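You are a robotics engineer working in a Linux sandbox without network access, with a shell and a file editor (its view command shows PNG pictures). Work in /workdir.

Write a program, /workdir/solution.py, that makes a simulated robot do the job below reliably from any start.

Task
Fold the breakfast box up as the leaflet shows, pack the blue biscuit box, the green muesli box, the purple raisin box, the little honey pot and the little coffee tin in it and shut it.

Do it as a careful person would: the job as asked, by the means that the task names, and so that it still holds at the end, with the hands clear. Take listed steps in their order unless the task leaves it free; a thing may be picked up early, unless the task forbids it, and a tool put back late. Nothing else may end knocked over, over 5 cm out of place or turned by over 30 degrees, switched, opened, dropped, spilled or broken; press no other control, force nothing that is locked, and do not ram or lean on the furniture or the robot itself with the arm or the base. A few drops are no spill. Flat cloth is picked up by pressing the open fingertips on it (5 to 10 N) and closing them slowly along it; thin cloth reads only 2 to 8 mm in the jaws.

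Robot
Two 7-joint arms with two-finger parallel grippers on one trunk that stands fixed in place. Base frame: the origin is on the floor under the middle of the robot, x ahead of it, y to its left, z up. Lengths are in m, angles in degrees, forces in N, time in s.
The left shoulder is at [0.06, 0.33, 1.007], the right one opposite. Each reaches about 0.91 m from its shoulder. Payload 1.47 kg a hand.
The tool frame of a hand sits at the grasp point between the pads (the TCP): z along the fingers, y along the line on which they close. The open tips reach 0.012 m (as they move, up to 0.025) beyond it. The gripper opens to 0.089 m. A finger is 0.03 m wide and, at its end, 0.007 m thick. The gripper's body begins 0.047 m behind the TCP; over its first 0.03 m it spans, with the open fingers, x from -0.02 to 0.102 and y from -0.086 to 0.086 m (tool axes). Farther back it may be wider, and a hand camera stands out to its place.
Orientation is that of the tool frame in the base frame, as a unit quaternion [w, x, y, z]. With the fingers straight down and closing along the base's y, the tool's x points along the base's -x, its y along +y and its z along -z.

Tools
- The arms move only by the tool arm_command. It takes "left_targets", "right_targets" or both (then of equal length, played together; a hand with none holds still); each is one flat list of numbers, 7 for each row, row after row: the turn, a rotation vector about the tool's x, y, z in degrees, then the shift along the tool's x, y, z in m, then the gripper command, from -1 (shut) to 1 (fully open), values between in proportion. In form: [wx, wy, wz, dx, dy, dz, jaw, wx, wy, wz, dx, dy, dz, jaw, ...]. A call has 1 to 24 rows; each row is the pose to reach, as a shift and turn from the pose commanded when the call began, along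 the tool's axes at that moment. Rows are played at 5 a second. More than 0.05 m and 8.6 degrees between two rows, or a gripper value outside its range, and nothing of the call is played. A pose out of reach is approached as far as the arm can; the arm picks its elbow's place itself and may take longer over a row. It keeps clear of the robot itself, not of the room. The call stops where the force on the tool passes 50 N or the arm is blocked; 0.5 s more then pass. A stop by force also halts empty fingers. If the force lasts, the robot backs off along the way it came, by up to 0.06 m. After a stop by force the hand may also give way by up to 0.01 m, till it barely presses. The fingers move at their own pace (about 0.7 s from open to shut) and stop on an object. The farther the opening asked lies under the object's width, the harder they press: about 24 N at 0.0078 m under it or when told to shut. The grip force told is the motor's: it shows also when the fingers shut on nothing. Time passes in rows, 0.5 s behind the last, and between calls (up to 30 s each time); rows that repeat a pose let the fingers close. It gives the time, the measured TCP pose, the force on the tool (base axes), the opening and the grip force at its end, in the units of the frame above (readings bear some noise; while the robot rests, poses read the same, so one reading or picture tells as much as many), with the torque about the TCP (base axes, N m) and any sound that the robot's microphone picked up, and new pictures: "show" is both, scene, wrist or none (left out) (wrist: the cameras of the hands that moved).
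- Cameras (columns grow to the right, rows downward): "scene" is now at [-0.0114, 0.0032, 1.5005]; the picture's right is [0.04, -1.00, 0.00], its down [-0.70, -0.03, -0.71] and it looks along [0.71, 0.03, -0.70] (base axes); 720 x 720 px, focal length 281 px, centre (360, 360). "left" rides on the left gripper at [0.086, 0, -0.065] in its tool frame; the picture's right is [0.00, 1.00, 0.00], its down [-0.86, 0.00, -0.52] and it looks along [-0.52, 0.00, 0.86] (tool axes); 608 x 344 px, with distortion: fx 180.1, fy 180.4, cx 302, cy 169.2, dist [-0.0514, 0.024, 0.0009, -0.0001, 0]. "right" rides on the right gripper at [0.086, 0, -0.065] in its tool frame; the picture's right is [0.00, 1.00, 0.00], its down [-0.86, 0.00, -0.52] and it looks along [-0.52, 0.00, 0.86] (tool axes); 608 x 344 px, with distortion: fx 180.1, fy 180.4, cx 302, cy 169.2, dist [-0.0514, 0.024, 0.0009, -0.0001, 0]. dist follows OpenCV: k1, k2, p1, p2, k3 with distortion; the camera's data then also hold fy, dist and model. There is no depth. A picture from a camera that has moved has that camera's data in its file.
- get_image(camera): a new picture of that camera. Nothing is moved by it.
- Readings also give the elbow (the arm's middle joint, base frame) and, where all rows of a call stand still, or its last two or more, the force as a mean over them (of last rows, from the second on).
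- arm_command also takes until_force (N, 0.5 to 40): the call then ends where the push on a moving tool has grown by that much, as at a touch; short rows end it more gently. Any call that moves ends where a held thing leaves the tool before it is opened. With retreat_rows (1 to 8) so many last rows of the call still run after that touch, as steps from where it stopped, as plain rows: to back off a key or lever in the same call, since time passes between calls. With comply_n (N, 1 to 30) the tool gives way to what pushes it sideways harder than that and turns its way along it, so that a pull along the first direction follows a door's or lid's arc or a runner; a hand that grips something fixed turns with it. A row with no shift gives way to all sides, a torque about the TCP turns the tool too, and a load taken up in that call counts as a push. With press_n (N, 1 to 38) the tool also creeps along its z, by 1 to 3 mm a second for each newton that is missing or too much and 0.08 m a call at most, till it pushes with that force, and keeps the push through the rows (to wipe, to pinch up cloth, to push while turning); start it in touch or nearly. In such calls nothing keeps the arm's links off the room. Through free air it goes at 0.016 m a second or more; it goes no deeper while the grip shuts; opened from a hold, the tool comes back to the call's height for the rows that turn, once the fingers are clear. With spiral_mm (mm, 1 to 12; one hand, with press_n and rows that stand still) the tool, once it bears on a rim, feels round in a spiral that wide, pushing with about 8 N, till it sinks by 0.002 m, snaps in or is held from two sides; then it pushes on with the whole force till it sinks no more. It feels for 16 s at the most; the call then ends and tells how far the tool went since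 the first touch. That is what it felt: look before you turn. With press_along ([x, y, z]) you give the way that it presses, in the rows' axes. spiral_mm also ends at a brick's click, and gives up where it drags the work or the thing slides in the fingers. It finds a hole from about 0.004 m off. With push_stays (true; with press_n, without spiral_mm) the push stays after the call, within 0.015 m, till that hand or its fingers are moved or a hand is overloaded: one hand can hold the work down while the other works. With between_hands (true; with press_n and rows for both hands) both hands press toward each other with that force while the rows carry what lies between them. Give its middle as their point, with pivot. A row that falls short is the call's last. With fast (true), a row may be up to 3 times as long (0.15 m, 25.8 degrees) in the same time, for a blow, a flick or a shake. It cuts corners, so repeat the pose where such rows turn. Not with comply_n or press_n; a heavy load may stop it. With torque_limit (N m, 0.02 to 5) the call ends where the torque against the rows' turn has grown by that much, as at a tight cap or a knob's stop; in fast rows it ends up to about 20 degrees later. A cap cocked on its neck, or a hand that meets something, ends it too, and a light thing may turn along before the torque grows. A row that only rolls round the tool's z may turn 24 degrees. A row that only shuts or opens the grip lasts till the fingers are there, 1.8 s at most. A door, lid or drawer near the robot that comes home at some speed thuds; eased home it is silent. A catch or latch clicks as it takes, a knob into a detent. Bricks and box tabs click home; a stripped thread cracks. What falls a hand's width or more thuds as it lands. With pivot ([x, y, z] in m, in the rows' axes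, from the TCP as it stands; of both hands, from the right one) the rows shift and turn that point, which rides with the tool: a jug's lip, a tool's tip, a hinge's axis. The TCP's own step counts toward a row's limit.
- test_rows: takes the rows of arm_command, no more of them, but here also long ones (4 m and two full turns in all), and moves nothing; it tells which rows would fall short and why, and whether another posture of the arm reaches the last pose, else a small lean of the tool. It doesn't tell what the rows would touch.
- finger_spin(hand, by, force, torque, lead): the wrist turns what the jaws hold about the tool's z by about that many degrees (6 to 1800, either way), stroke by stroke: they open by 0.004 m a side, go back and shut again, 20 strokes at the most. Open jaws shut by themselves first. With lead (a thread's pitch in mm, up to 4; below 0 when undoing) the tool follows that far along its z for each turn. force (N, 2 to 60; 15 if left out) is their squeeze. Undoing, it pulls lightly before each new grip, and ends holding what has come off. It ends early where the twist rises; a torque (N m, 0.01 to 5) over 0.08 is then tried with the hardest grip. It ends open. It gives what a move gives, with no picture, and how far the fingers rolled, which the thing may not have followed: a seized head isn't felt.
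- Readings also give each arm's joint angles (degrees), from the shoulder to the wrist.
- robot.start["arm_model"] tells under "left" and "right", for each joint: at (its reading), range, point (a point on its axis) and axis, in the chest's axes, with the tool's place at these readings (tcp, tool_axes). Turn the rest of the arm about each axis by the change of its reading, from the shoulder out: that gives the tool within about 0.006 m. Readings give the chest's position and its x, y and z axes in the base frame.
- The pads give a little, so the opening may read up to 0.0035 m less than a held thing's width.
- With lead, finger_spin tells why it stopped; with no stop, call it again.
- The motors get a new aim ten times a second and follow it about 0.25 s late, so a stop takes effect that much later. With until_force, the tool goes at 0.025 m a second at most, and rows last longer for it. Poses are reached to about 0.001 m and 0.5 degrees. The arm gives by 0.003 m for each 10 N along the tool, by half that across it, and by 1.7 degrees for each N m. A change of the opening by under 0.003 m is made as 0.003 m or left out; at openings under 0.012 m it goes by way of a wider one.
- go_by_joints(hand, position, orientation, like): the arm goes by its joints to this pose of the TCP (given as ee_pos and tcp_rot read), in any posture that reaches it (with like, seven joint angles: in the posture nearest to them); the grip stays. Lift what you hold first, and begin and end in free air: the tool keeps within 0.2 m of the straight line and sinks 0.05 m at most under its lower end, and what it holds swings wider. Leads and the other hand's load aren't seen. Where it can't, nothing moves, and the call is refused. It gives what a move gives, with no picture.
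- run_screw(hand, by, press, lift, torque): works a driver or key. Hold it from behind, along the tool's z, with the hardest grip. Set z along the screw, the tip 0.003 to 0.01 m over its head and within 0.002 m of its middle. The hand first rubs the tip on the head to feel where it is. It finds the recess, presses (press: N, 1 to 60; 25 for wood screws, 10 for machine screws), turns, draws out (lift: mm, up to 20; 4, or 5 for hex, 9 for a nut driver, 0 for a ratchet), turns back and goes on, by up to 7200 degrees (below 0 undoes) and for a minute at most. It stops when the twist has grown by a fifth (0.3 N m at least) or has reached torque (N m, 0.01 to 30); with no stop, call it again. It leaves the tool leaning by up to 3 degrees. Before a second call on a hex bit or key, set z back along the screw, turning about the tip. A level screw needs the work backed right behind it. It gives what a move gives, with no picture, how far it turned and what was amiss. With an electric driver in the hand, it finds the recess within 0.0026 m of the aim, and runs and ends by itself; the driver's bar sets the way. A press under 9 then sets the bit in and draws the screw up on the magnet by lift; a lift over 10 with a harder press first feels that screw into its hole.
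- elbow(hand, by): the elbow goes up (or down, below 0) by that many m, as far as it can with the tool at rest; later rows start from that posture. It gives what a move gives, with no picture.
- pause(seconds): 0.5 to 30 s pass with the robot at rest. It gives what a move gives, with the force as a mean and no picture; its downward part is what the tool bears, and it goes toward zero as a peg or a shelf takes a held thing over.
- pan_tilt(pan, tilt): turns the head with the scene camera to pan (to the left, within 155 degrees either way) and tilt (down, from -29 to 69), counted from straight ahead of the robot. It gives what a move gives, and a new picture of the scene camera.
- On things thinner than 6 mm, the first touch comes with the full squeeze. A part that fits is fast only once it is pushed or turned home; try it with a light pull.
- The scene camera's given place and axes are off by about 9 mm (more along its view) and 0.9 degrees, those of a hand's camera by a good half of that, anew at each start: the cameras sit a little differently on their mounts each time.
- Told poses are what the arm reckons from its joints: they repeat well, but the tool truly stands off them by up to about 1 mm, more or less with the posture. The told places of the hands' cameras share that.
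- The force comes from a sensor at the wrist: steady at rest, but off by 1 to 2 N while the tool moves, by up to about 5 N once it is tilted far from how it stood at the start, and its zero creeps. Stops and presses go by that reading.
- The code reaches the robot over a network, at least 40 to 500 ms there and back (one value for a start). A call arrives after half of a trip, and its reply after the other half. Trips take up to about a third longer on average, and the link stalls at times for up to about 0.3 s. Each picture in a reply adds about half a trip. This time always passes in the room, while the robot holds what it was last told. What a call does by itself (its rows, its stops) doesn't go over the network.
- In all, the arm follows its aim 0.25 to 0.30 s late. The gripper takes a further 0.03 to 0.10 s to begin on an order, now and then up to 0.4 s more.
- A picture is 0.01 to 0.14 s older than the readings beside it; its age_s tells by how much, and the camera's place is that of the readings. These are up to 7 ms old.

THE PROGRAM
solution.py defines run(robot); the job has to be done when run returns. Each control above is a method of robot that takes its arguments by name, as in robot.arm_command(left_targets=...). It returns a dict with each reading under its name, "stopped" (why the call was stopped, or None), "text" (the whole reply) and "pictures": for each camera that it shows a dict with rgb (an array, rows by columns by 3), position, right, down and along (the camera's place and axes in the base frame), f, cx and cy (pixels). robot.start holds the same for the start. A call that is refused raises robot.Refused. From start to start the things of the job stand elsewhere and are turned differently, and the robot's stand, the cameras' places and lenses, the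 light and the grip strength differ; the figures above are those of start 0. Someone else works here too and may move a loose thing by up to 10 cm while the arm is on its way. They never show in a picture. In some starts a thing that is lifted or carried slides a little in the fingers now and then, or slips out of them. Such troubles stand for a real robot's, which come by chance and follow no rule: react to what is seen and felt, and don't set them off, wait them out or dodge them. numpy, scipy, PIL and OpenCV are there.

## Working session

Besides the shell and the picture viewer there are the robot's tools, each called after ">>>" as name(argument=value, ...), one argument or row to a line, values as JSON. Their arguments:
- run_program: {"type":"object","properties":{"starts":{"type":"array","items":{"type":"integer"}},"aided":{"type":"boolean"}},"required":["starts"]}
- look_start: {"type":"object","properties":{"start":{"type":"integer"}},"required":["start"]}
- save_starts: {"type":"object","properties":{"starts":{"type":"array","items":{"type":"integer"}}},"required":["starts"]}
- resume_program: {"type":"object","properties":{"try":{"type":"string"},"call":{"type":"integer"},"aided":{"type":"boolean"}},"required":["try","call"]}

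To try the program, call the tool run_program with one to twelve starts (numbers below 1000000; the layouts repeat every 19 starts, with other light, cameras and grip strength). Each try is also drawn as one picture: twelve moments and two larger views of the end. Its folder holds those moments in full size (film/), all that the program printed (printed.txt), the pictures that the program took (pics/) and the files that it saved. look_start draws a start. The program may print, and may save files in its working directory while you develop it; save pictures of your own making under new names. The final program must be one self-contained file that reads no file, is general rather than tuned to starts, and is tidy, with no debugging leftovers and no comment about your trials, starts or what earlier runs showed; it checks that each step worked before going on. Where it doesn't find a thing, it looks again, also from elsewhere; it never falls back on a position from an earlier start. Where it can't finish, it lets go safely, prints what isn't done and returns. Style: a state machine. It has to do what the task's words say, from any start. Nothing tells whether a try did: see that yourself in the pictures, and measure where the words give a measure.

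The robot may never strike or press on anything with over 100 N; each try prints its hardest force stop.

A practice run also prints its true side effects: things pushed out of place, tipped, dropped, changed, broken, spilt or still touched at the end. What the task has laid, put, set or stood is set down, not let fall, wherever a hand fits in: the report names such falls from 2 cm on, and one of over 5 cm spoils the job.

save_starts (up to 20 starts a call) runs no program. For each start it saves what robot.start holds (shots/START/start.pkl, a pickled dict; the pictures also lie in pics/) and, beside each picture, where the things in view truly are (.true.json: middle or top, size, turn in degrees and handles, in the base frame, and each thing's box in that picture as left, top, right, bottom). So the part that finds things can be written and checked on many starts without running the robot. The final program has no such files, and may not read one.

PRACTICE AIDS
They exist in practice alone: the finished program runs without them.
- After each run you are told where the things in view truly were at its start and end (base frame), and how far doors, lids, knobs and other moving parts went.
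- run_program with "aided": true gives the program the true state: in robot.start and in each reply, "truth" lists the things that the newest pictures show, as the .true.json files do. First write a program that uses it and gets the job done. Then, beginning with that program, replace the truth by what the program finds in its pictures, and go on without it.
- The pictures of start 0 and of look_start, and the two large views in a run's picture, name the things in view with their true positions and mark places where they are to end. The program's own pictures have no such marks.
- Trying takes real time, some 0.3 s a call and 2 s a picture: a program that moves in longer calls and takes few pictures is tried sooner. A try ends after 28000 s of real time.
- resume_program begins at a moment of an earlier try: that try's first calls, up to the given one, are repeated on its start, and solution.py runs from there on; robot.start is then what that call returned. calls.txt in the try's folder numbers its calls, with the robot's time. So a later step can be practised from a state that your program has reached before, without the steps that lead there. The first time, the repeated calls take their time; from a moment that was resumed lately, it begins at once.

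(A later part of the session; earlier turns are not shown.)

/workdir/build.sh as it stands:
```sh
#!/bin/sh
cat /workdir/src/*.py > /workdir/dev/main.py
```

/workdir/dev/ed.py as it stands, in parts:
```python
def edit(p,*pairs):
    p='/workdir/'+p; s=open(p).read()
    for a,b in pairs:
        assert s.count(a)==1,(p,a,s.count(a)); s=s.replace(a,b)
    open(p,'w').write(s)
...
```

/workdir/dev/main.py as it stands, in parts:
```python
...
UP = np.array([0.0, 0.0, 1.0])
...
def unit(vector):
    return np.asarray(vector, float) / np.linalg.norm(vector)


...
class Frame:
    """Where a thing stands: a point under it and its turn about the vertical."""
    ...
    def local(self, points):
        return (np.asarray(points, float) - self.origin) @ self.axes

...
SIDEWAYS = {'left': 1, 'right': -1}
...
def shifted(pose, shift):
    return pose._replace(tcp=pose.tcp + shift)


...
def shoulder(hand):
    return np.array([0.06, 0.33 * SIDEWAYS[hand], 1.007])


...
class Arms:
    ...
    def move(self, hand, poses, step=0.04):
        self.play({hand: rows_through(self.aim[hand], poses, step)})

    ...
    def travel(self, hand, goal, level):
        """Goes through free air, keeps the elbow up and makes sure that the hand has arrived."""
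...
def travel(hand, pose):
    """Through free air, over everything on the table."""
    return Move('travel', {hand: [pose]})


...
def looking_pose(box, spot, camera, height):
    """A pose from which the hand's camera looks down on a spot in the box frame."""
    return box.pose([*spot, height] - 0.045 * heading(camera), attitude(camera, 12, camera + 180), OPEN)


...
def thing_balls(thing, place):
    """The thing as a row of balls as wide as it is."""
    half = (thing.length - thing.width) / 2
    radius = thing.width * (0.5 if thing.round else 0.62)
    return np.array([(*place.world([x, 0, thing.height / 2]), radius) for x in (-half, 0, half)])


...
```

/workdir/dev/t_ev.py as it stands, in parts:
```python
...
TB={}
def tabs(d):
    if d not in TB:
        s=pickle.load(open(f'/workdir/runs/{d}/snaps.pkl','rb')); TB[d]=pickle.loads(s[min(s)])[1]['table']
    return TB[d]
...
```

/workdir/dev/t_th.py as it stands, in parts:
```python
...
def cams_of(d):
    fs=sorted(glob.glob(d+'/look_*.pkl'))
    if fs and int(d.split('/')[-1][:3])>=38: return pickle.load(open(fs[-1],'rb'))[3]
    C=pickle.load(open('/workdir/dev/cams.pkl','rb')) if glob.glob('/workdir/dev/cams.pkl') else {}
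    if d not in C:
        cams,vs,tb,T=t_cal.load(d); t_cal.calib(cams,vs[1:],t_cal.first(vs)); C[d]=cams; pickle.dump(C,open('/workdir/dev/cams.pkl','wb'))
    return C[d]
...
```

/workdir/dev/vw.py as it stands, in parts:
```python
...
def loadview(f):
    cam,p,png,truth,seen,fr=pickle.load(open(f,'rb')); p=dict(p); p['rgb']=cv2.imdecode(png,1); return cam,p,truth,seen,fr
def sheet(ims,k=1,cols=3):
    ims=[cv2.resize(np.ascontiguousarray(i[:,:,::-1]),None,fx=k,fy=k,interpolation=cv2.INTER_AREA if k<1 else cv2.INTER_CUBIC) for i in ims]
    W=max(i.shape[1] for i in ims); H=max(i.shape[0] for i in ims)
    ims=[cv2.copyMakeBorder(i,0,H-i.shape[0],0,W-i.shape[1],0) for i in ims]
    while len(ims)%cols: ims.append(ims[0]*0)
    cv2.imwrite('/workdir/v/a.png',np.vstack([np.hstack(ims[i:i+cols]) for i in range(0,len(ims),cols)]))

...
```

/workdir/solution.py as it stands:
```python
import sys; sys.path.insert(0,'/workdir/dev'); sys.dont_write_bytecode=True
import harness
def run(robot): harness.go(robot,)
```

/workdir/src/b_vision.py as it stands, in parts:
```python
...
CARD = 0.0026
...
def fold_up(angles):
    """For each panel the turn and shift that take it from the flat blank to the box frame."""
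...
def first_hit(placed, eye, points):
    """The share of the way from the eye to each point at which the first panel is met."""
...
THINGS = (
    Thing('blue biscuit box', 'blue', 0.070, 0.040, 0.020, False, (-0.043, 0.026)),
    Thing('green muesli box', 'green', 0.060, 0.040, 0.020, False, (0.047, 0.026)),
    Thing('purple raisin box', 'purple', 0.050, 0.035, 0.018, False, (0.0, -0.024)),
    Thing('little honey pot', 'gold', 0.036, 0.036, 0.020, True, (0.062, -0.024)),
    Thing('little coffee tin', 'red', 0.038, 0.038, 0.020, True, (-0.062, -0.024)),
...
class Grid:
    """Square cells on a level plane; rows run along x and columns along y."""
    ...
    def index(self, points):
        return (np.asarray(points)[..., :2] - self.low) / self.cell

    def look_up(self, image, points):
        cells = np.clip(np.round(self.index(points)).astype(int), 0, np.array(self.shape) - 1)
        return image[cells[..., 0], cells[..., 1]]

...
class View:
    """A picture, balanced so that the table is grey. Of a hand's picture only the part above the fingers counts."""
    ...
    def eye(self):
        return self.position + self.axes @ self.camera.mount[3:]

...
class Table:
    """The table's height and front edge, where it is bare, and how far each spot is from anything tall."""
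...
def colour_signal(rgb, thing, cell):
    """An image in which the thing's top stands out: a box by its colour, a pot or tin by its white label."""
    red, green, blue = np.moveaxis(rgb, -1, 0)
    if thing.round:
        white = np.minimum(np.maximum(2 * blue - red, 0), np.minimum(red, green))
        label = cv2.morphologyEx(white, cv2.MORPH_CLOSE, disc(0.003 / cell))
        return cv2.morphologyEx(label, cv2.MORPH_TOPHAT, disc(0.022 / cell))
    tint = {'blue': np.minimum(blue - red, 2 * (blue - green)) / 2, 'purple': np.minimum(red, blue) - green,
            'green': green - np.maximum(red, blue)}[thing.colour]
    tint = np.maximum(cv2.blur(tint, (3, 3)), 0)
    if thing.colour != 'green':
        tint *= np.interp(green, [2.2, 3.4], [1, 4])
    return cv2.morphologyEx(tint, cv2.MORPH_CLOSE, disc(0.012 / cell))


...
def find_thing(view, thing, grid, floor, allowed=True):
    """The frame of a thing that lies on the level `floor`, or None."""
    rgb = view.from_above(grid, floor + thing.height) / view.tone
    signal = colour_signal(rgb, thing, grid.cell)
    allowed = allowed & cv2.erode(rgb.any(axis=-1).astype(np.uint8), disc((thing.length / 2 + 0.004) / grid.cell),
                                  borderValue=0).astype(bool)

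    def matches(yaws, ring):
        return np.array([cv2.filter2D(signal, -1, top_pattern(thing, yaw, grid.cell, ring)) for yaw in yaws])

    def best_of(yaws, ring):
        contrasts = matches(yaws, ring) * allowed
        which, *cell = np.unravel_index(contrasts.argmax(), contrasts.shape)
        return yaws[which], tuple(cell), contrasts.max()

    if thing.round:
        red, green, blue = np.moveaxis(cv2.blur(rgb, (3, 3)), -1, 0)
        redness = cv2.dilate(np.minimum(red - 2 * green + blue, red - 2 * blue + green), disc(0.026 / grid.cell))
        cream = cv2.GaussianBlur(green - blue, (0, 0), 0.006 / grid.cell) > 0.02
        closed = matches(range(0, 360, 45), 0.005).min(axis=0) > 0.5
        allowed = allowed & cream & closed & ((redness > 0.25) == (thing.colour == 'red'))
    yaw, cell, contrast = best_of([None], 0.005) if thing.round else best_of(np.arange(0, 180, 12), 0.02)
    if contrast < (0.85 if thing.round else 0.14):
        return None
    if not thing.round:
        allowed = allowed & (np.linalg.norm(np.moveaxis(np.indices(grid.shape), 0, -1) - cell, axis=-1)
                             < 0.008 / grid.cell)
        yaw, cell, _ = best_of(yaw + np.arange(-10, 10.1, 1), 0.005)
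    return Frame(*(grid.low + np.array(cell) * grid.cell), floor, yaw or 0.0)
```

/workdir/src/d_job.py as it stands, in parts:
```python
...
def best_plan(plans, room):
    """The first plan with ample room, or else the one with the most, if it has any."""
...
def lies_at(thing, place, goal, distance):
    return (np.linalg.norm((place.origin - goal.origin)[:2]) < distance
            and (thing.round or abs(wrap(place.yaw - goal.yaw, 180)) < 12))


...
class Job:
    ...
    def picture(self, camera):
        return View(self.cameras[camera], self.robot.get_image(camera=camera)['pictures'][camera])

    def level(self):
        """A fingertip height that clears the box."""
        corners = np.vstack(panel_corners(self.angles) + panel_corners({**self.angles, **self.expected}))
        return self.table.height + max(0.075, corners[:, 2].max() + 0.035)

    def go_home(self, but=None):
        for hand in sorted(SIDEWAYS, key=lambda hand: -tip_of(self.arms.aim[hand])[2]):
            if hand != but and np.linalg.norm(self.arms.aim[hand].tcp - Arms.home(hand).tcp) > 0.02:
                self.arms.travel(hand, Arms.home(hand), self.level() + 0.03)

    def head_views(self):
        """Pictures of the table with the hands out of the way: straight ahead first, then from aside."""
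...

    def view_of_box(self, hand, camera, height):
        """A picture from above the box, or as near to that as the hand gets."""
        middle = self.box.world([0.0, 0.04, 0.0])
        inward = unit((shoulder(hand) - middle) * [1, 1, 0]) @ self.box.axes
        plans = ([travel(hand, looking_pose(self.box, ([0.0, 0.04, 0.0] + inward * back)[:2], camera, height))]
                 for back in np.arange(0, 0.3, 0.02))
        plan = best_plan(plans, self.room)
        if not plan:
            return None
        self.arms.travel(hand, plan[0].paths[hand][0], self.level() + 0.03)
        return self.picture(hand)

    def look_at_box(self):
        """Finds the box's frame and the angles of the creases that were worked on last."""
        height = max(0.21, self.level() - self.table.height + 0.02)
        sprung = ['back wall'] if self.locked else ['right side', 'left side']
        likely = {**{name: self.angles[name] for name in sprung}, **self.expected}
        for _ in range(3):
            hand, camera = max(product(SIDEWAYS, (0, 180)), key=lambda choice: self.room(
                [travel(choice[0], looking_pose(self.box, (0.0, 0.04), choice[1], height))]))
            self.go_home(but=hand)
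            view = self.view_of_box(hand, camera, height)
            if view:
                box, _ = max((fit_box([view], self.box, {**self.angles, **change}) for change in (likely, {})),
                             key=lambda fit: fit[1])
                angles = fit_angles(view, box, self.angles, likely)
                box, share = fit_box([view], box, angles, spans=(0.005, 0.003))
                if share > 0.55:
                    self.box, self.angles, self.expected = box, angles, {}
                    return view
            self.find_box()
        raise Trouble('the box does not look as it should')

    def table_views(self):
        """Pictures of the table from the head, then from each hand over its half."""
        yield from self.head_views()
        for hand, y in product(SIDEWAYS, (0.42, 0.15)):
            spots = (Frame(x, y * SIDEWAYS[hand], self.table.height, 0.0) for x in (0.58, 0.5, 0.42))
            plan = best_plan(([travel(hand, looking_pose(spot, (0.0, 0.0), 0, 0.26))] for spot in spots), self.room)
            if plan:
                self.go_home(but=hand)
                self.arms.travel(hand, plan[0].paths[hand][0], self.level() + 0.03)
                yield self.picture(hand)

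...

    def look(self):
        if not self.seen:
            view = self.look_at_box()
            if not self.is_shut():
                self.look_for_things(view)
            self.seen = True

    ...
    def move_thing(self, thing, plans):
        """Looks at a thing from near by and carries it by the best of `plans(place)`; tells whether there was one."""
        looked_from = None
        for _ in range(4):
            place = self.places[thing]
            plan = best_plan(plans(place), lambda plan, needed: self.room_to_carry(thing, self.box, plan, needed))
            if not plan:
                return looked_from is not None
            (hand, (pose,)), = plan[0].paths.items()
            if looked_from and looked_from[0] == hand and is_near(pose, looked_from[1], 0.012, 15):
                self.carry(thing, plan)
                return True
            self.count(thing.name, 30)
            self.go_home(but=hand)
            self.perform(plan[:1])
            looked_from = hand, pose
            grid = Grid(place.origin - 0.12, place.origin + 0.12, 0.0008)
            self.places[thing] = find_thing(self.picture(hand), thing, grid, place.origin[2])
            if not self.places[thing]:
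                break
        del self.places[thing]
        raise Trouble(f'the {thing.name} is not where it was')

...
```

```bash
cd /workdir && cat dev/ed.py | head -20; python3 - <<'E'
import sys; sys.path.insert(0,'dev'); from ed import *
edit('src/b_vision.py',("(0.85 if thing.round else 0.14)","(0.7 if thing.round else 0.11)"),
("""    \"\"\"An image in which the thing's top stands out: a box by its colour, a pot or tin by its white label.\"\"\"
""","""    \"\"\"An image in which the thing's top stands out: a pot or tin by its white label, a box by its colour.

    Glare pales a colour, so a bluish tint counts for more where it is bright.
    \"\"\"
"""))
s=open('src/d_job.py').read()
a=s.index("    def table_views(self):"); b=s.index("    def look(self):")
s=s[:a]+'''    def searching_views(self):
        """Pictures from the head, then from each hand over the box and over its half of the table."""
        yield from self.head_views()
        for hand, camera in product(SIDEWAYS, (0, 180) if self.locked else ()):
            self.go_home(but=hand)
            if view := self.view_of_box(hand, camera, self.looking_height()):
                yield view
        for hand, y in product(SIDEWAYS, (0.42, 0.15)):
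            spots = (Frame(x, y * SIDEWAYS[hand], self.table.height, 0.0) for x in (0.58, 0.5, 0.42))
            plan = best_plan(([travel(hand, looking_pose(spot, (0.0, 0.0), 0, 0.26))] for spot in spots), self.room)
            if plan:
                self.go_home(but=hand)
                self.arms.travel(hand, plan[0].paths[hand][0], self.level() + 0.03)
                yield self.picture(hand)

    def spot(self, view, thing, grid, floor, allowed=True):
        """Looks for a thing away from the places of the others."""
        for other, place in self.places.items():
            if other != thing:
                allowed = allowed & (np.linalg.norm(grid.points(floor) - place.origin, axis=-1) > 0.03)
        return find_thing(view, thing, grid, floor, allowed)

    def unplaced(self):
        return [thing for thing in THINGS if thing not in self.places]

    def look_into_box(self, view, things):
        grid = Grid(self.box.origin - 0.16, self.box.origin + 0.16, 0.001)
        inside = (np.abs(self.box.local(grid.points(0))[..., :2]) < (0.09, 0.05)).all(axis=-1)
        for thing in things:
            if place := self.spot(view, thing, grid, self.table.height + CARD, inside):
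                self.places[thing] = place
                self.packed.add(thing)

    def look_over_table(self, view, known):
        """A place that is known stays as it is while the picture agrees with it or the box hides it."""
        grid = Grid((0.28, -0.7), (1.0, 0.7), 0.002)
        points = grid.points(self.table.height)
        allowed = (points[..., 0] > self.table.front - 0.01) & (Table.grid.look_up(self.table.free, points) > 0.012)
        if self.locked:
            allowed &= (np.abs(self.box.local(points)[..., :2]) > (0.11, 0.075)).any(axis=-1)
        for thing in self.unplaced():
            place, old = self.spot(view, thing, grid, self.table.height, allowed), known.get(thing)
            if old and (lies_at(thing, place, old, 0.012) if place else self.box_hides(view, thing, old)):
                place = old
            if place:
                self.places[thing] = place
                self.packed.discard(thing)

    def box_hides(self, view, thing, place):
        points = self.box.local(thing_balls(thing, place)[:, :3])
        return (first_hit(fold_up(self.angles), self.box.local(view.eye()), points) < 1).any()

    def look_for_things(self, from_above):
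        """Sees which things lie in the box and where the others are."""
        loose = {thing: place for thing, place in self.places.items() if thing not in self.packed}
        self.places = {}
        if self.locked:
            self.look_into_box(from_above, [thing for thing in THINGS if thing not in loose])
        views = self.searching_views()
        while self.unplaced() and (view := next(views, None)):
            if self.locked and view.camera.on_hand:
                self.look_into_box(view, self.unplaced())
            self.look_over_table(view, loose)

'''+s[b:]
open('src/d_job.py','w').write(s)
edit('src/d_job.py',
("""        height = max(0.21, self.level() - self.table.height + 0.02)
        sprung""","""        height = self.looking_height()
        sprung"""),
("""    def view_of_box(self""","""    def looking_height(self):
        return max(0.21, self.level() - self.table.height + 0.02)

    def view_of_box(self"""),
("""            grid = Grid(place.origin - 0.12, place.origin + 0.12, 0.0008)
            self.places[thing] = find_thing(self.picture(hand), thing, grid, place.origin[2])
            if not self.places[thing]:
                break
        del self.places[thing]
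""","""            if not self.look_closely(hand, thing):
                break
        del self.places[thing]
"""),
("""    def look(self):
""","""    def look_closely(self, hand, thing):
        \"\"\"Corrects a thing's place from where the hand is, or else from higher up; tells whether it is there.\"\"\"
        origin, pose = self.places[thing].origin, self.arms.aim[hand]
        grid = Grid(origin - 0.12, origin + 0.12, 0.0008)
        place = self.spot(self.picture(hand), thing, grid, origin[2])
        if not place:
            self.arms.move(hand, [shifted(pose, 0.08 * UP + 0.04 * unit(shoulder(hand) - pose.tcp))] * 3)
            place = self.spot(self.picture(hand), thing, grid, origin[2])
        if place:
            self.places[thing] = place
        return bool(place)

    def look(self):
"""))
edit('dev/t_ev.py',("""    if d not in TB:
""","""    if d not in TB and not glob.glob(f'/workdir/runs/{d}/snaps.pkl'):
        fs=sorted(glob.glob(f'/workdir/runs/{d}/view_*_scene.pkl')); cam,p,*_=vw.loadview(fs[-1]); TB[d]=M.Table(M.View(t_th.cams_of('/workdir/runs/'+d)[cam],p),0.74)
    if d not in TB:
"""))
E
./build.sh; cat dev/dry.py | head -80;  (python3 dev/t_ev.py '03[567]_*' > /tmp/e1.txt &  python3 dev/t_ev.py '038_*' > /tmp/e2.txt; wait); cat /tmp/e1.txt /tmp/e2.txt | sed 's/np.float64//g' | cut -c1-250
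```

```text
def edit(p,*pairs):
    p='/workdir/'+p; s=open(p).read()
    for a,b in pairs:
        assert s.count(a)==1,(p,a,s.count(a)); s=s.replace(a,b)
    open(p,'w').write(s)
def between(p,a,b,new):
    p='/workdir/'+p; s=open(p).read(); assert s.count(a)==1,(a,s.count(a)); i=s.index(a); j=s.index(b,i+1) if b else len(s)
    open(p,'w').write(s[:i]+new+s[j:])
"""kinematic dry run of the state machine on the saved layouts"""
import sys,time,json,pickle,traceback; sys.path.insert(0,'/workdir/dev'); sys.dont_write_bytecode=True
import numpy as np, main as M
np.set_printoptions(suppress=True,precision=3)
def truth(n):
    T={}
    for c in ('left','right','scene'):
        T.update({t['name']:t for t in json.load(open(f'/workdir/shots/{n}/pics/000_{c}.true.json'))['things']})
    return T
class R:
    class Refused(Exception): pass
def dry(n,verbose=True,jitter=0,seed=0,hook=None,front=0,moved=0):
    rng=np.random.default_rng(seed)
    st=pickle.load(open(f'/workdir/shots/{n}/start.pkl','rb')); T=truth(n); r=R(); r.start=st
    job=M.Job(r); v=M.View(job.cameras['scene'],st['pictures']['scene']); job.table=pickle.load(open('/workdir/dev/tabs.pkl','rb'))[n]
    job.table.front+=front
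    t=T['breakfast box']; job.box=M.Frame(*t['centre'][:2],0.74,t['yaw'])
    real={th:M.Frame(*T[th.name]['centre'][:2],0.74,T[th.name]['yaw']) for th in M.THINGS}
    inbox={}; log=[]; rows=[0]
    arms=job.arms
    for h in M.SIDEWAYS: arms.aim[h]=M.Arms.home(h)
    def play(rr):
        rows[0]+=max(map(len,rr.values()))
        for h,p in rr.items():
            if p: arms.aim[h]=p[-1]
    arms.play=play; arms.measured=lambda h:arms.aim[h]; arms.elbow_lean=lambda h:0; arms.pause=lambda s:None
    arms.feel=lambda h,g,f:(play({h:[g]}),False)[1]; arms.bear=lambda h,p,f,s:arms.move(h,p)
    def perform(plan):
        job.seen=False
        for m in plan:
            (h,ps),*_=m.paths.items()
            if m.kind=='travel': arms.travel(h,ps[0],job.level())
            elif m.kind=='together': arms.move_both(m.paths['left'],m.paths['right'],m.step)
            else: arms.move(h,ps,m.step)
    job.perform=perform
    def look():
        if job.seen: return
        job.angles.update(job.expected); job.expected={}; arms.clicks=1
        if jitter: job.box=job.box.moved(*rng.normal(0,jitter,2),rng.normal(0,jitter*300))
        if moved and rng.random()<moved and len(inbox)<5:
            th=[t for t in M.THINGS if t not in inbox][rng.integers(5-len(inbox))]
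            for _ in range(20):
                a=rng.uniform(0,360); p=real[th].moved(*(rng.uniform(0.03,0.1)*M.heading(a))[:2],rng.uniform(-30,30))
                if p.origin[0]>job.table.front+0.04 and abs(p.origin[1])<0.56 and p.origin[0]<0.86 and job.table.clearance(M.thing_balls(th,p))>0.03 and all(np.linalg.norm(p.origin-q.origin)>0.07 for t,q in real.items() if t!=th and t not in inbox) and M.gap_between(M.thing_balls(th,p),M.box_balls(job.box,job.angles))>0.01 and not (np.abs(job.box.local(p.origin)[:2]-[0,0.05])<(0.16,0.24)).all():
                    real[th]=p; log.append(f'(moved {th.colour} {p.origin[:2]})'); break
        job.places=dict(real); job.packed=set(inbox)
        for th in inbox: job.places[th]=M.slot_of(th,job.box)
        job.seen=True
        if hook: hook(job,real,inbox,log)
    job.look=look; job.picture=lambda c:None
    M.find_thing=lambda view,th,*a:real[th]
    carry=job.carry
    def carry2(th,plan):
        (h,(op,)),=plan[4].paths.items(); (h,(tk,)),=plan[1].paths.items(); p=job.places[th]
        g=M.tip_of(op); dy=M.split_attitude(op.axes)[0]-M.split_attitude(tk.axes)[0]
        real[th]=M.Frame(g[0],g[1],0.74,p.yaw+dy)
        if job.locked and (np.abs(job.box.local(g)[:2])<(0.1,0.06)).all(): inbox[th]=1; log.append(f'pack {th.colour}/{h[0]}')
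        else: log.append(f'park {th.colour}/{h[0]} {p.origin[:2]}->{g[:2]}')
        carry(th,plan)
    job.carry=carry2
    bb=job.bring_box
    def bb2(*a):
        b=job.box; r=bb(*a)
        if job.box is not b: log.append(f'box {job.box.origin[:2]} {M.wrap(job.box.yaw):.0f}')
        return r
    job.bring_box=bb2
    state=M.sides; t0=time.process_time(); ok=False; troubles=0; worst=0
    log.append(f'front {job.table.front:.3f} box {job.box.origin[:2]} {job.box.yaw:.0f}')
    for i in range(150):
        t1=time.process_time()
        try: s=state(job)
        except M.Trouble as e:
            log.append(f'TROUBLE {state.__name__}: {e}'); troubles+=1; job.seen=False
            if troubles>3: break
            continue
        except Exception: log.append(traceback.format_exc()); break
        worst=max(worst,time.process_time()-t1)
        if s is not state: log.append('#'+(s.__name__ if s else 'done'))
        state=s
        if not state: ok=True; break
[(('head', 'ok'), 100), (('inside', 'none'), 195), (('inside', 'ok'), 50), (('near', 'ok'), 11)]
near err pct [1.1 2.4 2.4] [0. 1. 1.] [((2.4), 0, (1.0), '035_start32/view_044_left.pkl', 'blue'), ((2.4), 1, (1.0), '035_start32/view_283_left.pkl', 'purple')]
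inside err pct [1. 2. 2.] [0. 1. 1.] [((2.0), 0, (1.0), '035_start32/view_487_right.pkl', 'gold'), ((2.0), 0, (1.0), '035_start32/view_495_right.pkl', 'gold')]
head err pct [2.2 4.2 5. ] [0. 3. 6.] [((4.5), 1, (1.0), '036_start46/view_029_scene.pkl', 'blue'), ((5.0), 0, (1.0), '036_start40/view_029_scene.pkl', 'red')]
[(('hand', 'none'), 119), (('hand', 'ok'), 21), (('head', 'false'), 2), (('head', 'none'), 278), (('head', 'ok'), 465), (('inside', 'none'), 221), (('inside', 'ok'), 174), (('near', 'ok'), 43)]
head err pct [ 2.2  5.1 11.7] [ 0.  4. 19.] [((10.8), 19, (0.7), '038_start56/view_346_scene.pkl', 'purple'), ((11.7), 19, (0.7), '038_start56/view_302_scene.pkl', 'purple')]
near err pct [1.1 2.5 2.9] [0. 1. 1.] [((2.9), 0, (1.0), '038_start56/view_393_left.pkl', 'purple'), ((2.9), 0, (1.0), '038_start57/view_058_left.pkl', 'blue')]
inside err pct [1.  2.2 3.6] [0. 1. 1.] [((3.2), 0, (1.0), '038_start57/view_361_left.pkl', 'blue'), ((3.6), 0, (1.0), '038_start56/view_388_left.pkl', 'gold')]
hand err pct [2.2 2.2 2.2] [0. 0. 0.] [((2.2), 0, (1.0), '038_start64/view_575_left.pkl', 'red'), ((2.2), 0, (1.0), '038_start64/view_577_left.pkl', 'red')]
('038_start64', 'head', 'false', 'gold', 'red') 2 view_489_scene.pkl((1.0), 231)
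```

```bash
cd /workdir && sed -i 's/(0.7 if thing.round else 0.11)/(0.8 if thing.round else 0.11)/' src/b_vision.py && ./build.sh && cat dry.sh && timeout 500 python3 dev/dry.py 1 2 5 10 2>&1 | cut -c1-400 | tail; cp dev/main.py solution.py; cp dev/main.py v/main_039.py
```

```text
#!/bin/sh
export OMP_NUM_THREADS=1; ./build.sh
(timeout 550 python3 dev/dry.py 0 1 2 3 4 5 6 7 8 > v/d1.txt 2>&1 &  timeout 550 python3 dev/dry.py 9 10 11 12 13 14 15 16 17 18 > v/d2.txt 2>&1; wait); cat v/d1.txt v/d2.txt | sed -E 's/\[ *([-0-9.]+) +([-0-9.]+) *\]/\1,\2/g; s/0\././g; s/ \| / /g; s/ #(ears|front_wall|back_wall|done)//g; s/pack //g' | cut -c1-420
1 OK cpu 9/7 rows 2160 front 0.394 box [ 0.54  -0.076] -108 | #ears | park blue/l [0.628 0.173]->[0.6  0.36] | park green/r [ 0.472 -0.298]->[ 0.57 -0.45] | park purple/l [0.702 0.077]->[0.72 0.33] | park red/l [0.521 0.215]->[0.48 0.36] | box [ 0.519 -0.1  ] 0 | #front_wall | #lid_edges | box [ 0.579 -0.16 ] 0 | #back_wall | #packing | pack green/r | pack gold/r | box [ 0.519 -0.04 ] -75 | pack b
2 OK cpu 2/0 rows 2275 front 0.435 box [0.577 0.   ] -63 | #ears | park green/r [ 0.678 -0.27 ]->[ 0.69 -0.42] | box [ 0.56 -0.1 ] 0 | box [ 0.54 -0.04] 0 | #front_wall | #lid_edges | park blue/l [0.582 0.315]->[0.51 0.39] | box [ 0.62 -0.16] 0 | #back_wall | #packing | pack green/r | park gold/r [ 0.819 -0.132]->[ 0.72 -0.51] | pack gold/r | park red/l [0.843 0.34 ]->[0.72 0.45] | box [ 0.56 -0.0
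5 OK cpu 2/1 rows 2232 front 0.348 box [ 0.504 -0.097] -108 | park blue/l [0.515 0.135]->[0.54 0.36] | #ears | park purple/l [0.605 0.107]->[0.69 0.36] | park red/r [0.773 0.02 ]->[ 0.66 -0.45] | box [ 0.49 -0.1 ] 0 | #front_wall | park gold/r [ 0.508 -0.329]->[ 0.51 -0.45] | #lid_edges | box [ 0.53 -0.13] 0 | #back_wall | #packing | pack green/r | pack gold/r | pack red/r | box [ 0.49 -0.04] -75 
10 OK cpu 5/3 rows 2255 front 0.415 box [ 0.601 -0.032] -82 | park blue/l [0.603 0.197]->[0.6  0.39] | #ears | park green/r [ 0.589 -0.287]->[ 0.6  -0.45] | box [ 0.52 -0.1 ] 0 | #front_wall | #lid_edges | box [ 0.6  -0.16] 0 | #back_wall | #packing | pack green/r | park purple/l [0.811 0.197]->[0.72 0.36] | park gold/r [ 0.716 -0.296]->[ 0.51 -0.39] | pack gold/r | box [ 0.54 -0.04] -75 | pack bl
```

>>> run_program(
  starts=[115,116,119,124],
)

```text
start 115: the program ran to its end; ended at 1209 s after 435 calls; force stops 0; side effects: none; picture: runs/039_start115/film.png
truly, at the start (base frame, m): breakfast box middle [0.54, -0.076, 0.741], turned -108.0 degrees; blue biscuit box middle [0.628, 0.173, 0.75], turned -70.0 degrees; breakfast box inside top [0.541, -0.077, 0.743], turned -108.0 degrees; green muesli box middle [0.472, -0.298, 0.75], turned -179.0 degrees; purple raisin box middle [0.702, 0.077, 0.749], turned -178.0 degrees; little honey pot middle [0.464, -0.46, 0.75], turned -60.0 degrees; little coffee tin middle [0.521, 0.215, 0.75], turned -81.0 degrees; breakfast box left front ear middle [0.491, 0.073, 0.741], turned to -0.0 degrees (shut 90.0, open 0.0); breakfast box right back ear middle [0.587, -0.225, 0.741], turned to 0.0 degrees (shut 90.0, open 0.0); breakfast box right lid wing middle [0.676, -0.242, 0.741], turned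 to 0.0 degrees (shut 90.0, open 0.0); breakfast box right side middle [0.5, -0.197, 0.741], turned to 0.0 degrees (shut 90.0, open 0.0); breakfast box left side middle [0.579, 0.044, 0.741], turned to 0.0 degrees (shut 90.0, open 0.0); breakfast box inner wall middle [0.399, -0.03, 0.741], turned to -0.0 degrees (shut 90.0, open 0.0); breakfast box wall top middle [0.426, -0.039, 0.741], turned to -0.0 degrees (shut 90.0, open 0.0); breakfast box front wall middle [0.453, -0.048, 0.741], turned to -0.0 degrees (shut 90.0, open 0.0); breakfast box back wall middle [0.627, -0.105, 0.741], turned to -0.0 degrees (shut 90.0, open 0.0)
truly, at the end (base frame, m): breakfast box middle [0.509, -0.105, 0.741], turned -1.0 degrees; blue biscuit box middle [0.467, -0.08, 0.753], turned 180.0 degrees; breakfast box inside top [0.509, -0.103, 0.743], turned -1.0 degrees; green muesli box middle [0.557, -0.08, 0.753], turned 179.0 degrees; purple raisin box middle [0.51, -0.131, 0.752], turned -1.0 degrees; little honey pot middle [0.572, -0.132, 0.753], turned -91.0 degrees; little coffee tin middle [0.447, -0.129, 0.753], turned -142.0 degrees; breakfast box wall top middle [0.508, -0.168, 0.792], turned to 87.8 degrees (shut 90.0, open 0.0); breakfast box front wall middle [0.508, -0.172, 0.767], turned to 89.4 degrees (shut 90.0, open 0.0); breakfast box inner wall middle [0.508, -0.165, 0.767], turned to 91.4 degrees (shut 90.0, open 0.0); breakfast box lid flap middle [0.508, -0.16, 0.773], turned to 87.8 degrees (shut 90.0, open 0.0); breakfast box left side middle [0.407, -0.104, 0.767], turned to 89.2 degrees (shut 90.0, open 0.0); breakfast box left lid wing middle [0.412, -0.1, 0.774], turned to 89.8 degrees (shut 90.0, open 0.0); breakfast box lid middle [0.509, -0.098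, 0.792], turned to 91.8 degrees (shut 90.0, open 0.0)
truly, parts that move: breakfast box left front ear turns from 90 (shut) to 0 (open) degrees: -0 at the start, -3 to 145 on the way, 89.6 at the end; breakfast box right back ear turns from 90 (shut) to 0 (open) degrees: 0 at the start, -3.2 to 152.6 on the way, 89.4 at the end; breakfast box right lid wing turns from 90 (shut) to 0 (open) degrees: 0 at the start, 0 to 149.9 on the way, 88.5 at the end; breakfast box right side turns from 90 (shut) to 0 (open) degrees: 0 at the start, 0 to 136.1 on the way, 89.2 at the end; breakfast box left side turns from 90 (shut) to 0 (open) degrees: 0 at the start, 0 to 135.9 on the way, 89.2 at the end; breakfast box inner wall turns from 90 (shut) to 0 (open) degrees: -0 at the start, -0 to 109.2 on the way, 91.4 at the end; breakfast box wall top turns from 90 (shut) to 0 (open) degrees: -0 at the start, -0 to 98.1 on the way, 87.8 at the end; breakfast box front wall turns from 90 (shut) to 0 (open) degrees: -0 at the start, -0.8 to 90.8 on the way, 89.4 at the end
The box is folded, packed and shut.

start 116: the program ran to its end; ended at 1221 s after 436 calls; force stops 0; side effects: none; picture: runs/039_start116/film.png
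truly, at the start (base frame, m): breakfast box middle [0.577, 0.0, 0.741], turned -63.0 degrees; blue biscuit box middle [0.582, 0.315, 0.75], turned -3.0 degrees; breakfast box inside top [0.578, 0.001, 0.743], turned -63.0 degrees; green muesli box middle [0.678, -0.27, 0.75], turned 75.0 degrees; purple raisin box middle [0.727, 0.345, 0.749], turned -114.0 degrees; little honey pot middle [0.819, -0.132, 0.75], turned -147.0 degrees; little coffee tin middle [0.843, 0.34, 0.75], turned 98.0 degrees; breakfast box inner wall middle [0.445, -0.067, 0.741], turned to -0.0 degrees (shut 90.0, open 0.0); breakfast box wall top middle [0.47, -0.054, 0.741], turned to -0.0 degrees (shut 90.0, open 0.0); breakfast box right front ear middle [0.552, -0.154, 0.741], turned to -0.0 degrees (shut 90.0, open 0.0); breakfast box front wall middle [0.495, -0.041, 0.741], turned to -0.0 degrees (shut 90.0, open 0.0); breakfast box right side middle [0.635, -0.112, 0.741], turned to 0.0 degrees (shut 90.0, open 0.0); breakfast box left front ear middle [0.437, 0.071, 0.741], turned to -0.0 degrees (shut 90.0, open 0.0); breakfast box left side middle [0.519, 0.113, 0.741], turned to 0.0 degrees (shut 90.0, open 0.0); breakfast box right back ear middle [0.716, -0.071, 0.741], turned to 0.0 degrees (shut 90.0, open 0.0); breakfast box back wall middle [0.659, 0.042, 0.741], turned to -0.0 degrees (shut 90.0, open 0.0)
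truly, at the end (base frame, m): breakfast box middle [0.559, -0.108, 0.741], turned -1.0 degrees; blue biscuit box middle [0.518, -0.082, 0.753], turned -1.0 degrees; breakfast box inside top [0.559, -0.107, 0.743], turned -1.0 degrees; green muesli box middle [0.608, -0.085, 0.753], turned -1.0 degrees; purple raisin box middle [0.559, -0.134, 0.752], turned 179.0 degrees; little honey pot middle [0.622, -0.135, 0.753], turned -178.0 degrees; little coffee tin middle [0.498, -0.134, 0.753], turned 77.0 degrees; breakfast box wall top middle [0.559, -0.172, 0.792], turned to 86.6 degrees (shut 90.0, open 0.0); breakfast box left side middle [0.458, -0.107, 0.767], turned to 89.1 degrees (shut 90.0, open 0.0); breakfast box left lid wing middle [0.462, -0.103, 0.774], turned to 88.9 degrees (shut 90.0, open 0.0); breakfast box front wall middle [0.559, -0.175, 0.767], turned to 89.4 degrees (shut 90.0, open 0.0); breakfast box lid flap middle [0.559, -0.163, 0.774], turned to 88.2 degrees (shut 90.0, open 0.0); breakfast box inner wall middle [0.559, -0.168, 0.767], turned to 92.5 degrees (shut 90.0, open 0.0); breakfast box lid middle [0.56, -0.101, 0.793], turned to 91.2 degrees (shut 90.0, open 0.0)
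truly, parts that move: breakfast box inner wall turns from 90 (shut) to 0 (open) degrees: -0 at the start, -0 to 109.7 on the way, 92.5 at the end; breakfast box wall top turns from 90 (shut) to 0 (open) degrees: -0 at the start, -0 to 97.9 on the way, 86.6 at the end; breakfast box right front ear turns from 90 (shut) to 0 (open) degrees: -0 at the start, -4.1 to 143.3 on the way, 89.6 at the end; breakfast box front wall turns from 90 (shut) to 0 (open) degrees: -0 at the start, -0.4 to 90.7 on the way, 89.4 at the end; breakfast box right side turns from 90 (shut) to 0 (open) degrees: 0 at the start, 0 to 136.5 on the way, 89.1 at the end; breakfast box left front ear turns from 90 (shut) to 0 (open) degrees: -0 at the start, -1.3 to 143.1 on the way, 89.6 at the end; breakfast box left side turns from 90 (shut) to 0 (open) degrees: 0 at the start, 0 to 134.9 on the way, 89.1 at the end; breakfast box right back ear turns from 90 (shut) to 0 (open) degrees: 0 at the start, -4.1 to 153.2 on the way, 89.4 at the end
The box is folded, packed and shut.

start 119: the program ran to its end; ended at 1355 s after 431 calls; force stops 0; side effects: none; picture: runs/039_start119/film.png
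truly, at the start (base frame, m): breakfast box middle [0.504, -0.097, 0.741], turned -108.0 degrees; blue biscuit box middle [0.515, 0.135, 0.75], turned 100.0 degrees; breakfast box inside top [0.506, -0.098, 0.743], turned -108.0 degrees; green muesli box middle [0.599, -0.341, 0.75], turned -179.0 degrees; purple raisin box middle [0.605, 0.107, 0.749], turned 17.0 degrees; little honey pot middle [0.508, -0.329, 0.75], turned 51.0 degrees; little coffee tin middle [0.773, 0.02, 0.75], turned 73.0 degrees; breakfast box left front ear middle [0.455, 0.052, 0.741], turned to -0.0 degrees (shut 90.0, open 0.0); breakfast box left side middle [0.543, 0.024, 0.741], turned to 0.0 degrees (shut 90.0, open 0.0); breakfast box inner wall middle [0.363, -0.052, 0.741], turned to -0.0 degrees (shut 90.0, open 0.0); breakfast box wall top middle [0.39, -0.061, 0.741], turned to -0.0 degrees (shut 90.0, open 0.0); breakfast box front wall middle [0.417, -0.069, 0.741], turned to -0.0 degrees (shut 90.0, open 0.0); breakfast box right front ear middle [0.378, -0.19, 0.741], turned to -0.0 degrees (shut 90.0, open 0.0); breakfast box left back ear middle [0.63, -0.004, 0.741], turned to 0.0 degrees (shut 90.0, open 0.0); breakfast box right side middle [0.466, -0.218, 0.741], turned to 0.0 degrees (shut 90.0, open 0.0); breakfast box right back ear middle [0.553, -0.245, 0.741], turned to 0.0 degrees (shut 90.0, open 0.0)
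truly, at the end (base frame, m): breakfast box middle [0.489, -0.103, 0.741], turned 0.0 degrees; blue biscuit box middle [0.447, -0.076, 0.753], turned 0.0 degrees; breakfast box inside top [0.489, -0.101, 0.743], turned 0.0 degrees; green muesli box middle [0.538, -0.078, 0.753], turned 179.0 degrees; purple raisin box middle [0.49, -0.126, 0.752], turned 0.0 degrees; little honey pot middle [0.551, -0.128, 0.753], turned 20.0 degrees; little coffee tin middle [0.428, -0.125, 0.753], turned 54.0 degrees; breakfast box wall top middle [0.489, -0.167, 0.792], turned to 87.6 degrees (shut 90.0, open 0.0); breakfast box front wall middle [0.489, -0.17, 0.767], turned to 89.4 degrees (shut 90.0, open 0.0); breakfast box inner wall middle [0.489, -0.163, 0.767], turned to 91.6 degrees (shut 90.0, open 0.0); breakfast box lid flap middle [0.489, -0.158, 0.772], turned to 87.4 degrees (shut 90.0, open 0.0); breakfast box left side middle [0.387, -0.102, 0.767], turned to 89.2 degrees (shut 90.0, open 0.0); breakfast box left lid wing middle [0.392, -0.098, 0.773], turned to 88.3 degrees (shut 90.0, open 0.0); breakfast box lid middle [0.489, -0.096, 0.792], turned to 92.2 degrees (shut 90.0, open 0.0); breakfast box left back ear middle [0.416, -0.039, 0.767], turned to 89.4 degrees (shut 90.0, open 0.0)
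truly, parts that move: breakfast box left front ear turns from 90 (shut) to 0 (open) degrees: -0 at the start, -2.6 to 144.6 on the way, 89.6 at the end; breakfast box left side turns from 90 (shut) to 0 (open) degrees: 0 at the start, 0 to 135.7 on the way, 89.2 at the end; breakfast box inner wall turns from 90 (shut) to 0 (open) degrees: -0 at the start, -0 to 109.1 on the way, 91.6 at the end; breakfast box wall top turns from 90 (shut) to 0 (open) degrees: -0 at the start, -0 to 98.1 on the way, 87.6 at the end; breakfast box front wall turns from 90 (shut) to 0 (open) degrees: -0 at the start, -0.7 to 90.7 on the way, 89.4 at the end; breakfast box right front ear turns from 90 (shut) to 0 (open) degrees: -0 at the start, -3.5 to 145.4 on the way, 89.6 at the end; breakfast box left back ear turns from 90 (shut) to 0 (open) degrees: 0 at the start, -2.6 to 153.1 on the way, 89.4 at the end; breakfast box right side turns from 90 (shut) to 0 (open) degrees: 0 at the start, 0 to 136.2 on the way, 89.2 at the end
Trouble in packing the things: the right hand has not got hold
The box is folded, packed and shut.

start 124: the program ran to its end; ended at 1552 s after 581 calls; force stops 2, the hardest at 50 N; side effects: none; picture: runs/039_start124/film.png
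truly, at the start (base frame, m): breakfast box middle [0.601, -0.032, 0.741], turned -82.0 degrees; blue biscuit box middle [0.603, 0.197, 0.75], turned 65.0 degrees; breakfast box inside top [0.602, -0.031, 0.743], turned -82.0 degrees; green muesli box middle [0.589, -0.287, 0.75], turned 80.0 degrees; purple raisin box middle [0.811, 0.197, 0.749], turned -107.0 degrees; little honey pot middle [0.716, -0.296, 0.75], turned -3.0 degrees; little coffee tin middle [0.605, 0.285, 0.75], turned -61.0 degrees; breakfast box left front ear middle [0.492, 0.082, 0.741], turned to -0.0 degrees (shut 90.0, open 0.0); breakfast box left side middle [0.584, 0.094, 0.741], turned to 0.0 degrees (shut 90.0, open 0.0); breakfast box left back ear middle [0.675, 0.106, 0.741], turned to 0.0 degrees (shut 90.0, open 0.0); breakfast box front wall middle [0.51, -0.044, 0.741], turned to -0.0 degrees (shut 90.0, open 0.0); breakfast box wall top middle [0.482, -0.048, 0.741], turned to -0.0 degrees (shut 90.0, open 0.0); breakfast box inner wall middle [0.454, -0.051, 0.741], turned to -0.0 degrees (shut 90.0, open 0.0); breakfast box left lid wing middle [0.765, 0.107, 0.741], turned to 0.0 degrees (shut 90.0, open 0.0); breakfast box back wall middle [0.692, -0.02, 0.741], turned to -0.0 degrees (shut 90.0, open 0.0)
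truly, at the end (base frame, m): breakfast box middle [0.559, -0.116, 0.741], turned 0.0 degrees; blue biscuit box middle [0.516, -0.088, 0.753], turned 0.0 degrees; breakfast box inside top [0.559, -0.114, 0.743], turned 0.0 degrees; green muesli box middle [0.606, -0.085, 0.753], turned 1.0 degrees; purple raisin box middle [0.561, -0.142, 0.752], turned -180.0 degrees; little honey pot middle [0.624, -0.143, 0.753], turned 57.0 degrees; little coffee tin middle [0.499, -0.142, 0.753], turned -121.0 degrees; breakfast box wall top middle [0.56, -0.18, 0.792], turned to 87.0 degrees (shut 90.0, open 0.0); breakfast box left side middle [0.458, -0.116, 0.767], turned to 89.1 degrees (shut 90.0, open 0.0); breakfast box front wall middle [0.56, -0.183, 0.767], turned to 89.4 degrees (shut 90.0, open 0.0); breakfast box inner wall middle [0.56, -0.176, 0.767], turned to 92.2 degrees (shut 90.0, open 0.0)
truly, parts that move: breakfast box left front ear turns from 90 (shut) to 0 (open) degrees: -0 at the start, -2.1 to 144.7 on the way, 89.6 at the end; breakfast box left side turns from 90 (shut) to 0 (open) degrees: 0 at the start, 0 to 135.4 on the way, 89.1 at the end; breakfast box left back ear turns from 90 (shut) to 0 (open) degrees: 0 at the start, -2 to 150.8 on the way, 88.4 at the end; breakfast box front wall turns from 90 (shut) to 0 (open) degrees: -0 at the start, -0.1 to 90.7 on the way, 89.4 at the end; breakfast box wall top turns from 90 (shut) to 0 (open) degrees: -0 at the start, -0 to 98 on the way, 87 at the end; breakfast box inner wall turns from 90 (shut) to 0 (open) degrees: -0 at the start, -0 to 109.2 on the way, 92.2 at the end; breakfast box left lid wing turns from 90 (shut) to 0 (open) degrees: 0 at the start, 0 to 150.7 on the way, 89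 at the end; breakfast box back wall turns from 90 (shut) to 0 (open) degrees: -0 at the start, -0.5 to 90.5 on the way, 38.7 at the end
Trouble in shutting the lid: stopped in row 14 (left hand): the force on the tool passed its limit at 50 N (the readings are from after the stop); the commanded pose is now the measured one
Trouble in shutting the lid: stopped in row 20 (left hand): the force on the tool passed its limit at 50 N (the readings are from after the stop); the commanded pose is now the measured one
Trouble in shutting the lid: no headway with the lid
Not done: shutting the lid.
```

View /workdir/runs/039_start124/film.png

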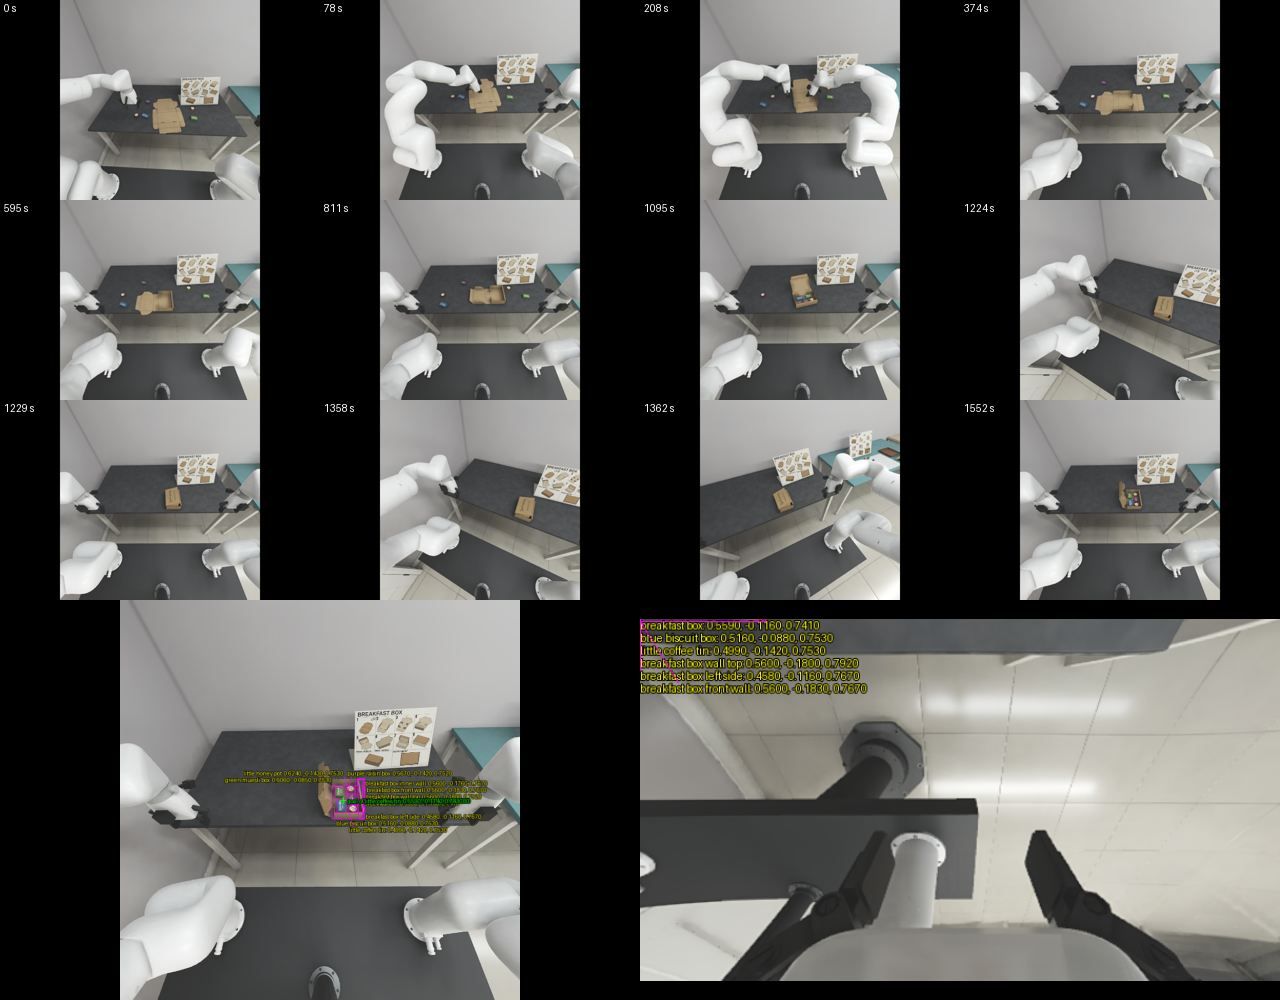

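```bash
cd /workdir; ls runs/039_start124 runs/039_start124/film; ls runs/039_start124/pics | tail -40 | tr '\n' ' '; tail -175 runs/039_start124/calls.txt | cut -c1-170 | head -90
```

```text
runs/039_start124:
calls.txt
film
film.png
pics
printed.txt
solution.py

runs/039_start124/film:
00_0s.png
01_78s.png
02_208s.png
03_374s.png
04_595s.png
05_811s.png
06_1095s.png
07_1224s.png
08_1229s.png
09_1358s.png
10_1362s.png
11_1552s.png
524_right.json 524_right.png 546_right.json 546_right.png 549_scene.json 549_scene.png 550_scene.json 550_scene.png 551_scene.json 551_scene.png 552_scene.json 552_scene.png 553_scene.json 553_scene.png 554_scene.json 554_scene.png 555_scene.json 555_scene.png 557_left.json 557_left.png 561_left.json 561_left.png 565_right.json 565_right.png 568_right.json 568_right.png 573_left.json 573_left.png 575_left.json 575_left.png 578_right.json 578_right.png 580_right.json 580_right.png 602_right.json 602_right.png 615_right.json 615_right.png 627_right.json 627_right.png 407 1115.0 s arm_command
408 1119.3 s arm_command
409 1121.6 s arm_command
410 1126.2 s arm_command
411 1126.3 s get_image
412 1131.4 s arm_command
413 1132.4 s arm_command
414 1135.3 s arm_command
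415 1137.3 s arm_command
416 1142.7 s arm_command
417 1144.7 s arm_command
418 1148.5 s arm_command
419 1151.3 s arm_command
420 1151.4 s get_image
421 1156.1 s arm_command
422 1157.3 s arm_command
423 1159.2 s arm_command
424 1163.8 s arm_command
425 1164.8 s arm_command
426 1168.0 s arm_command
427 1171.6 s arm_command
428 1174.4 s arm_command
429 1175.8 s arm_command
430 1178.1 s arm_command
431 1180.7 s arm_command
432 1182.9 s arm_command
433 1186.2 s arm_command
434 1188.0 s arm_command
435 1189.3 s arm_command
436 1191.9 s arm_command
437 1200.5 s pause
438 1202.9 s arm_command
439 1208.4 s arm_command
440 1209.2 s arm_command
441 1210.3 s elbow
442 1211.3 s arm_command
443 1215.1 s arm_command
444 1215.2 s get_image
445 1219.6 s arm_command
446 1220.9 s elbow
447 1221.0 s get_image
448 1223.5 s pan_tilt
449 1223.7 s get_image
450 1225.2 s pan_tilt
451 1227.7 s pan_tilt
452 1227.8 s get_image
453 1229.3 s pan_tilt
454 1233.7 s arm_command
455 1233.8 s get_image
456 1240.8 s arm_command
457 1242.0 s arm_command
458 1243.3 s elbow
459 1243.4 s get_image
460 1250.4 s arm_command
461 1251.4 s arm_command
462 1254.2 s arm_command
463 1254.3 s get_image
464 1261.3 s arm_command
465 1262.5 s arm_command
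466 1262.7 s get_image
467 1269.9 s arm_command
468 1270.9 s arm_command
469 1272.1 s elbow
470 1274.3 s arm_command
471 1274.4 s get_image
472 1278.5 s arm_command
473 1278.6 s get_image
474 1282.7 s arm_command
475 1284.8 s arm_command
476 1284.9 s get_image
477 1289.2 s arm_command
478 1289.3 s get_image
479 1294.0 s arm_command
480 1295.2 s arm_command
481 1297.0 s arm_command
482 1301.5 s arm_command
483 1304.5 s arm_command
484 1307.9 s arm_command
485 1310.7 s arm_command
486 1312.2 s arm_command
487 1314.4 s arm_command
488 1317.0 s arm_command
489 1319.2 s arm_command
490 1323.0 s arm_command
491 1324.8 s arm_command
492 1326.0 s arm_command
493 1328.8 s arm_command
494 1337.4 s pause
495 1339.8 s arm_command
496 1344.7 s arm_command
```

```bash
cd /workdir && ls runs/039_start124/pics/*.png | sed 's/.*\///' | tr '\n' ' ' | cut -c700-; python3 - <<'E'
import cv2,glob,numpy as np
fs=sorted(glob.glob('/workdir/runs/039_start124/pics/*.png'))
fs=[f for f in fs if 455<=int(f.split('/')[-1][:3])<=530 and 'scene' not in f]
print([f[-14:] for f in fs])
E
```

```text
 378_right.png 386_right.png 390_scene.png 393_left.png 402_right.png 405_scene.png 415_left.png 417_scene.png 419_left.png 428_left.png 430_scene.png 433_left.png 442_left.png 444_scene.png 446_left.png 455_left.png 464_right.png 489_right.png 493_scene.png 494_scene.png 495_scene.png 496_scene.png 497_scene.png 498_scene.png 499_scene.png 501_left.png 505_left.png 509_right.png 512_right.png 517_left.png 519_left.png 522_right.png 524_right.png 546_right.png 549_scene.png 550_scene.png 551_scene.png 552_scene.png 553_scene.png 554_scene.png 555_scene.png 557_left.png 561_left.png 565_right.png 568_right.png 573_left.png 575_left.png 578_right.png 580_right.png 602_right.png 615_right.png 627_right.png 
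['s/455_left.png', '/464_right.png', '/489_right.png', 's/501_left.png', 's/505_left.png', '/509_right.png', '/512_right.png', 's/517_left.png', 's/519_left.png', '/522_right.png', '/524_right.png']
```

```bash
cd /workdir && python3 - <<'E'
import sys; sys.path.insert(0,'dev'); import vw,cv2
vw.sheet([cv2.imread(f'runs/039_start124/pics/{n}.png')[:,:,::-1] for n in ('464_right','489_right','546_right','602_right','615_right','627_right')],1,2)
E
cat runs/039_start124/pics/489_right.json | head -c 700
```

```text
{"position": [0.5802, -0.0589, 1.0433], "right": [0.0041, -1.0, 0.0017], "down": [-0.9451, -0.0034, 0.3269], "along": [-0.3269, -0.0029, -0.9451], "f": 180.1, "cx": 302.0, "cy": 169.2, "fy": 180.4, "dist": [-0.0514, 0.024, 0.0009, -0.0001, 0], "model": "radial", "age_s": 0.018}
```

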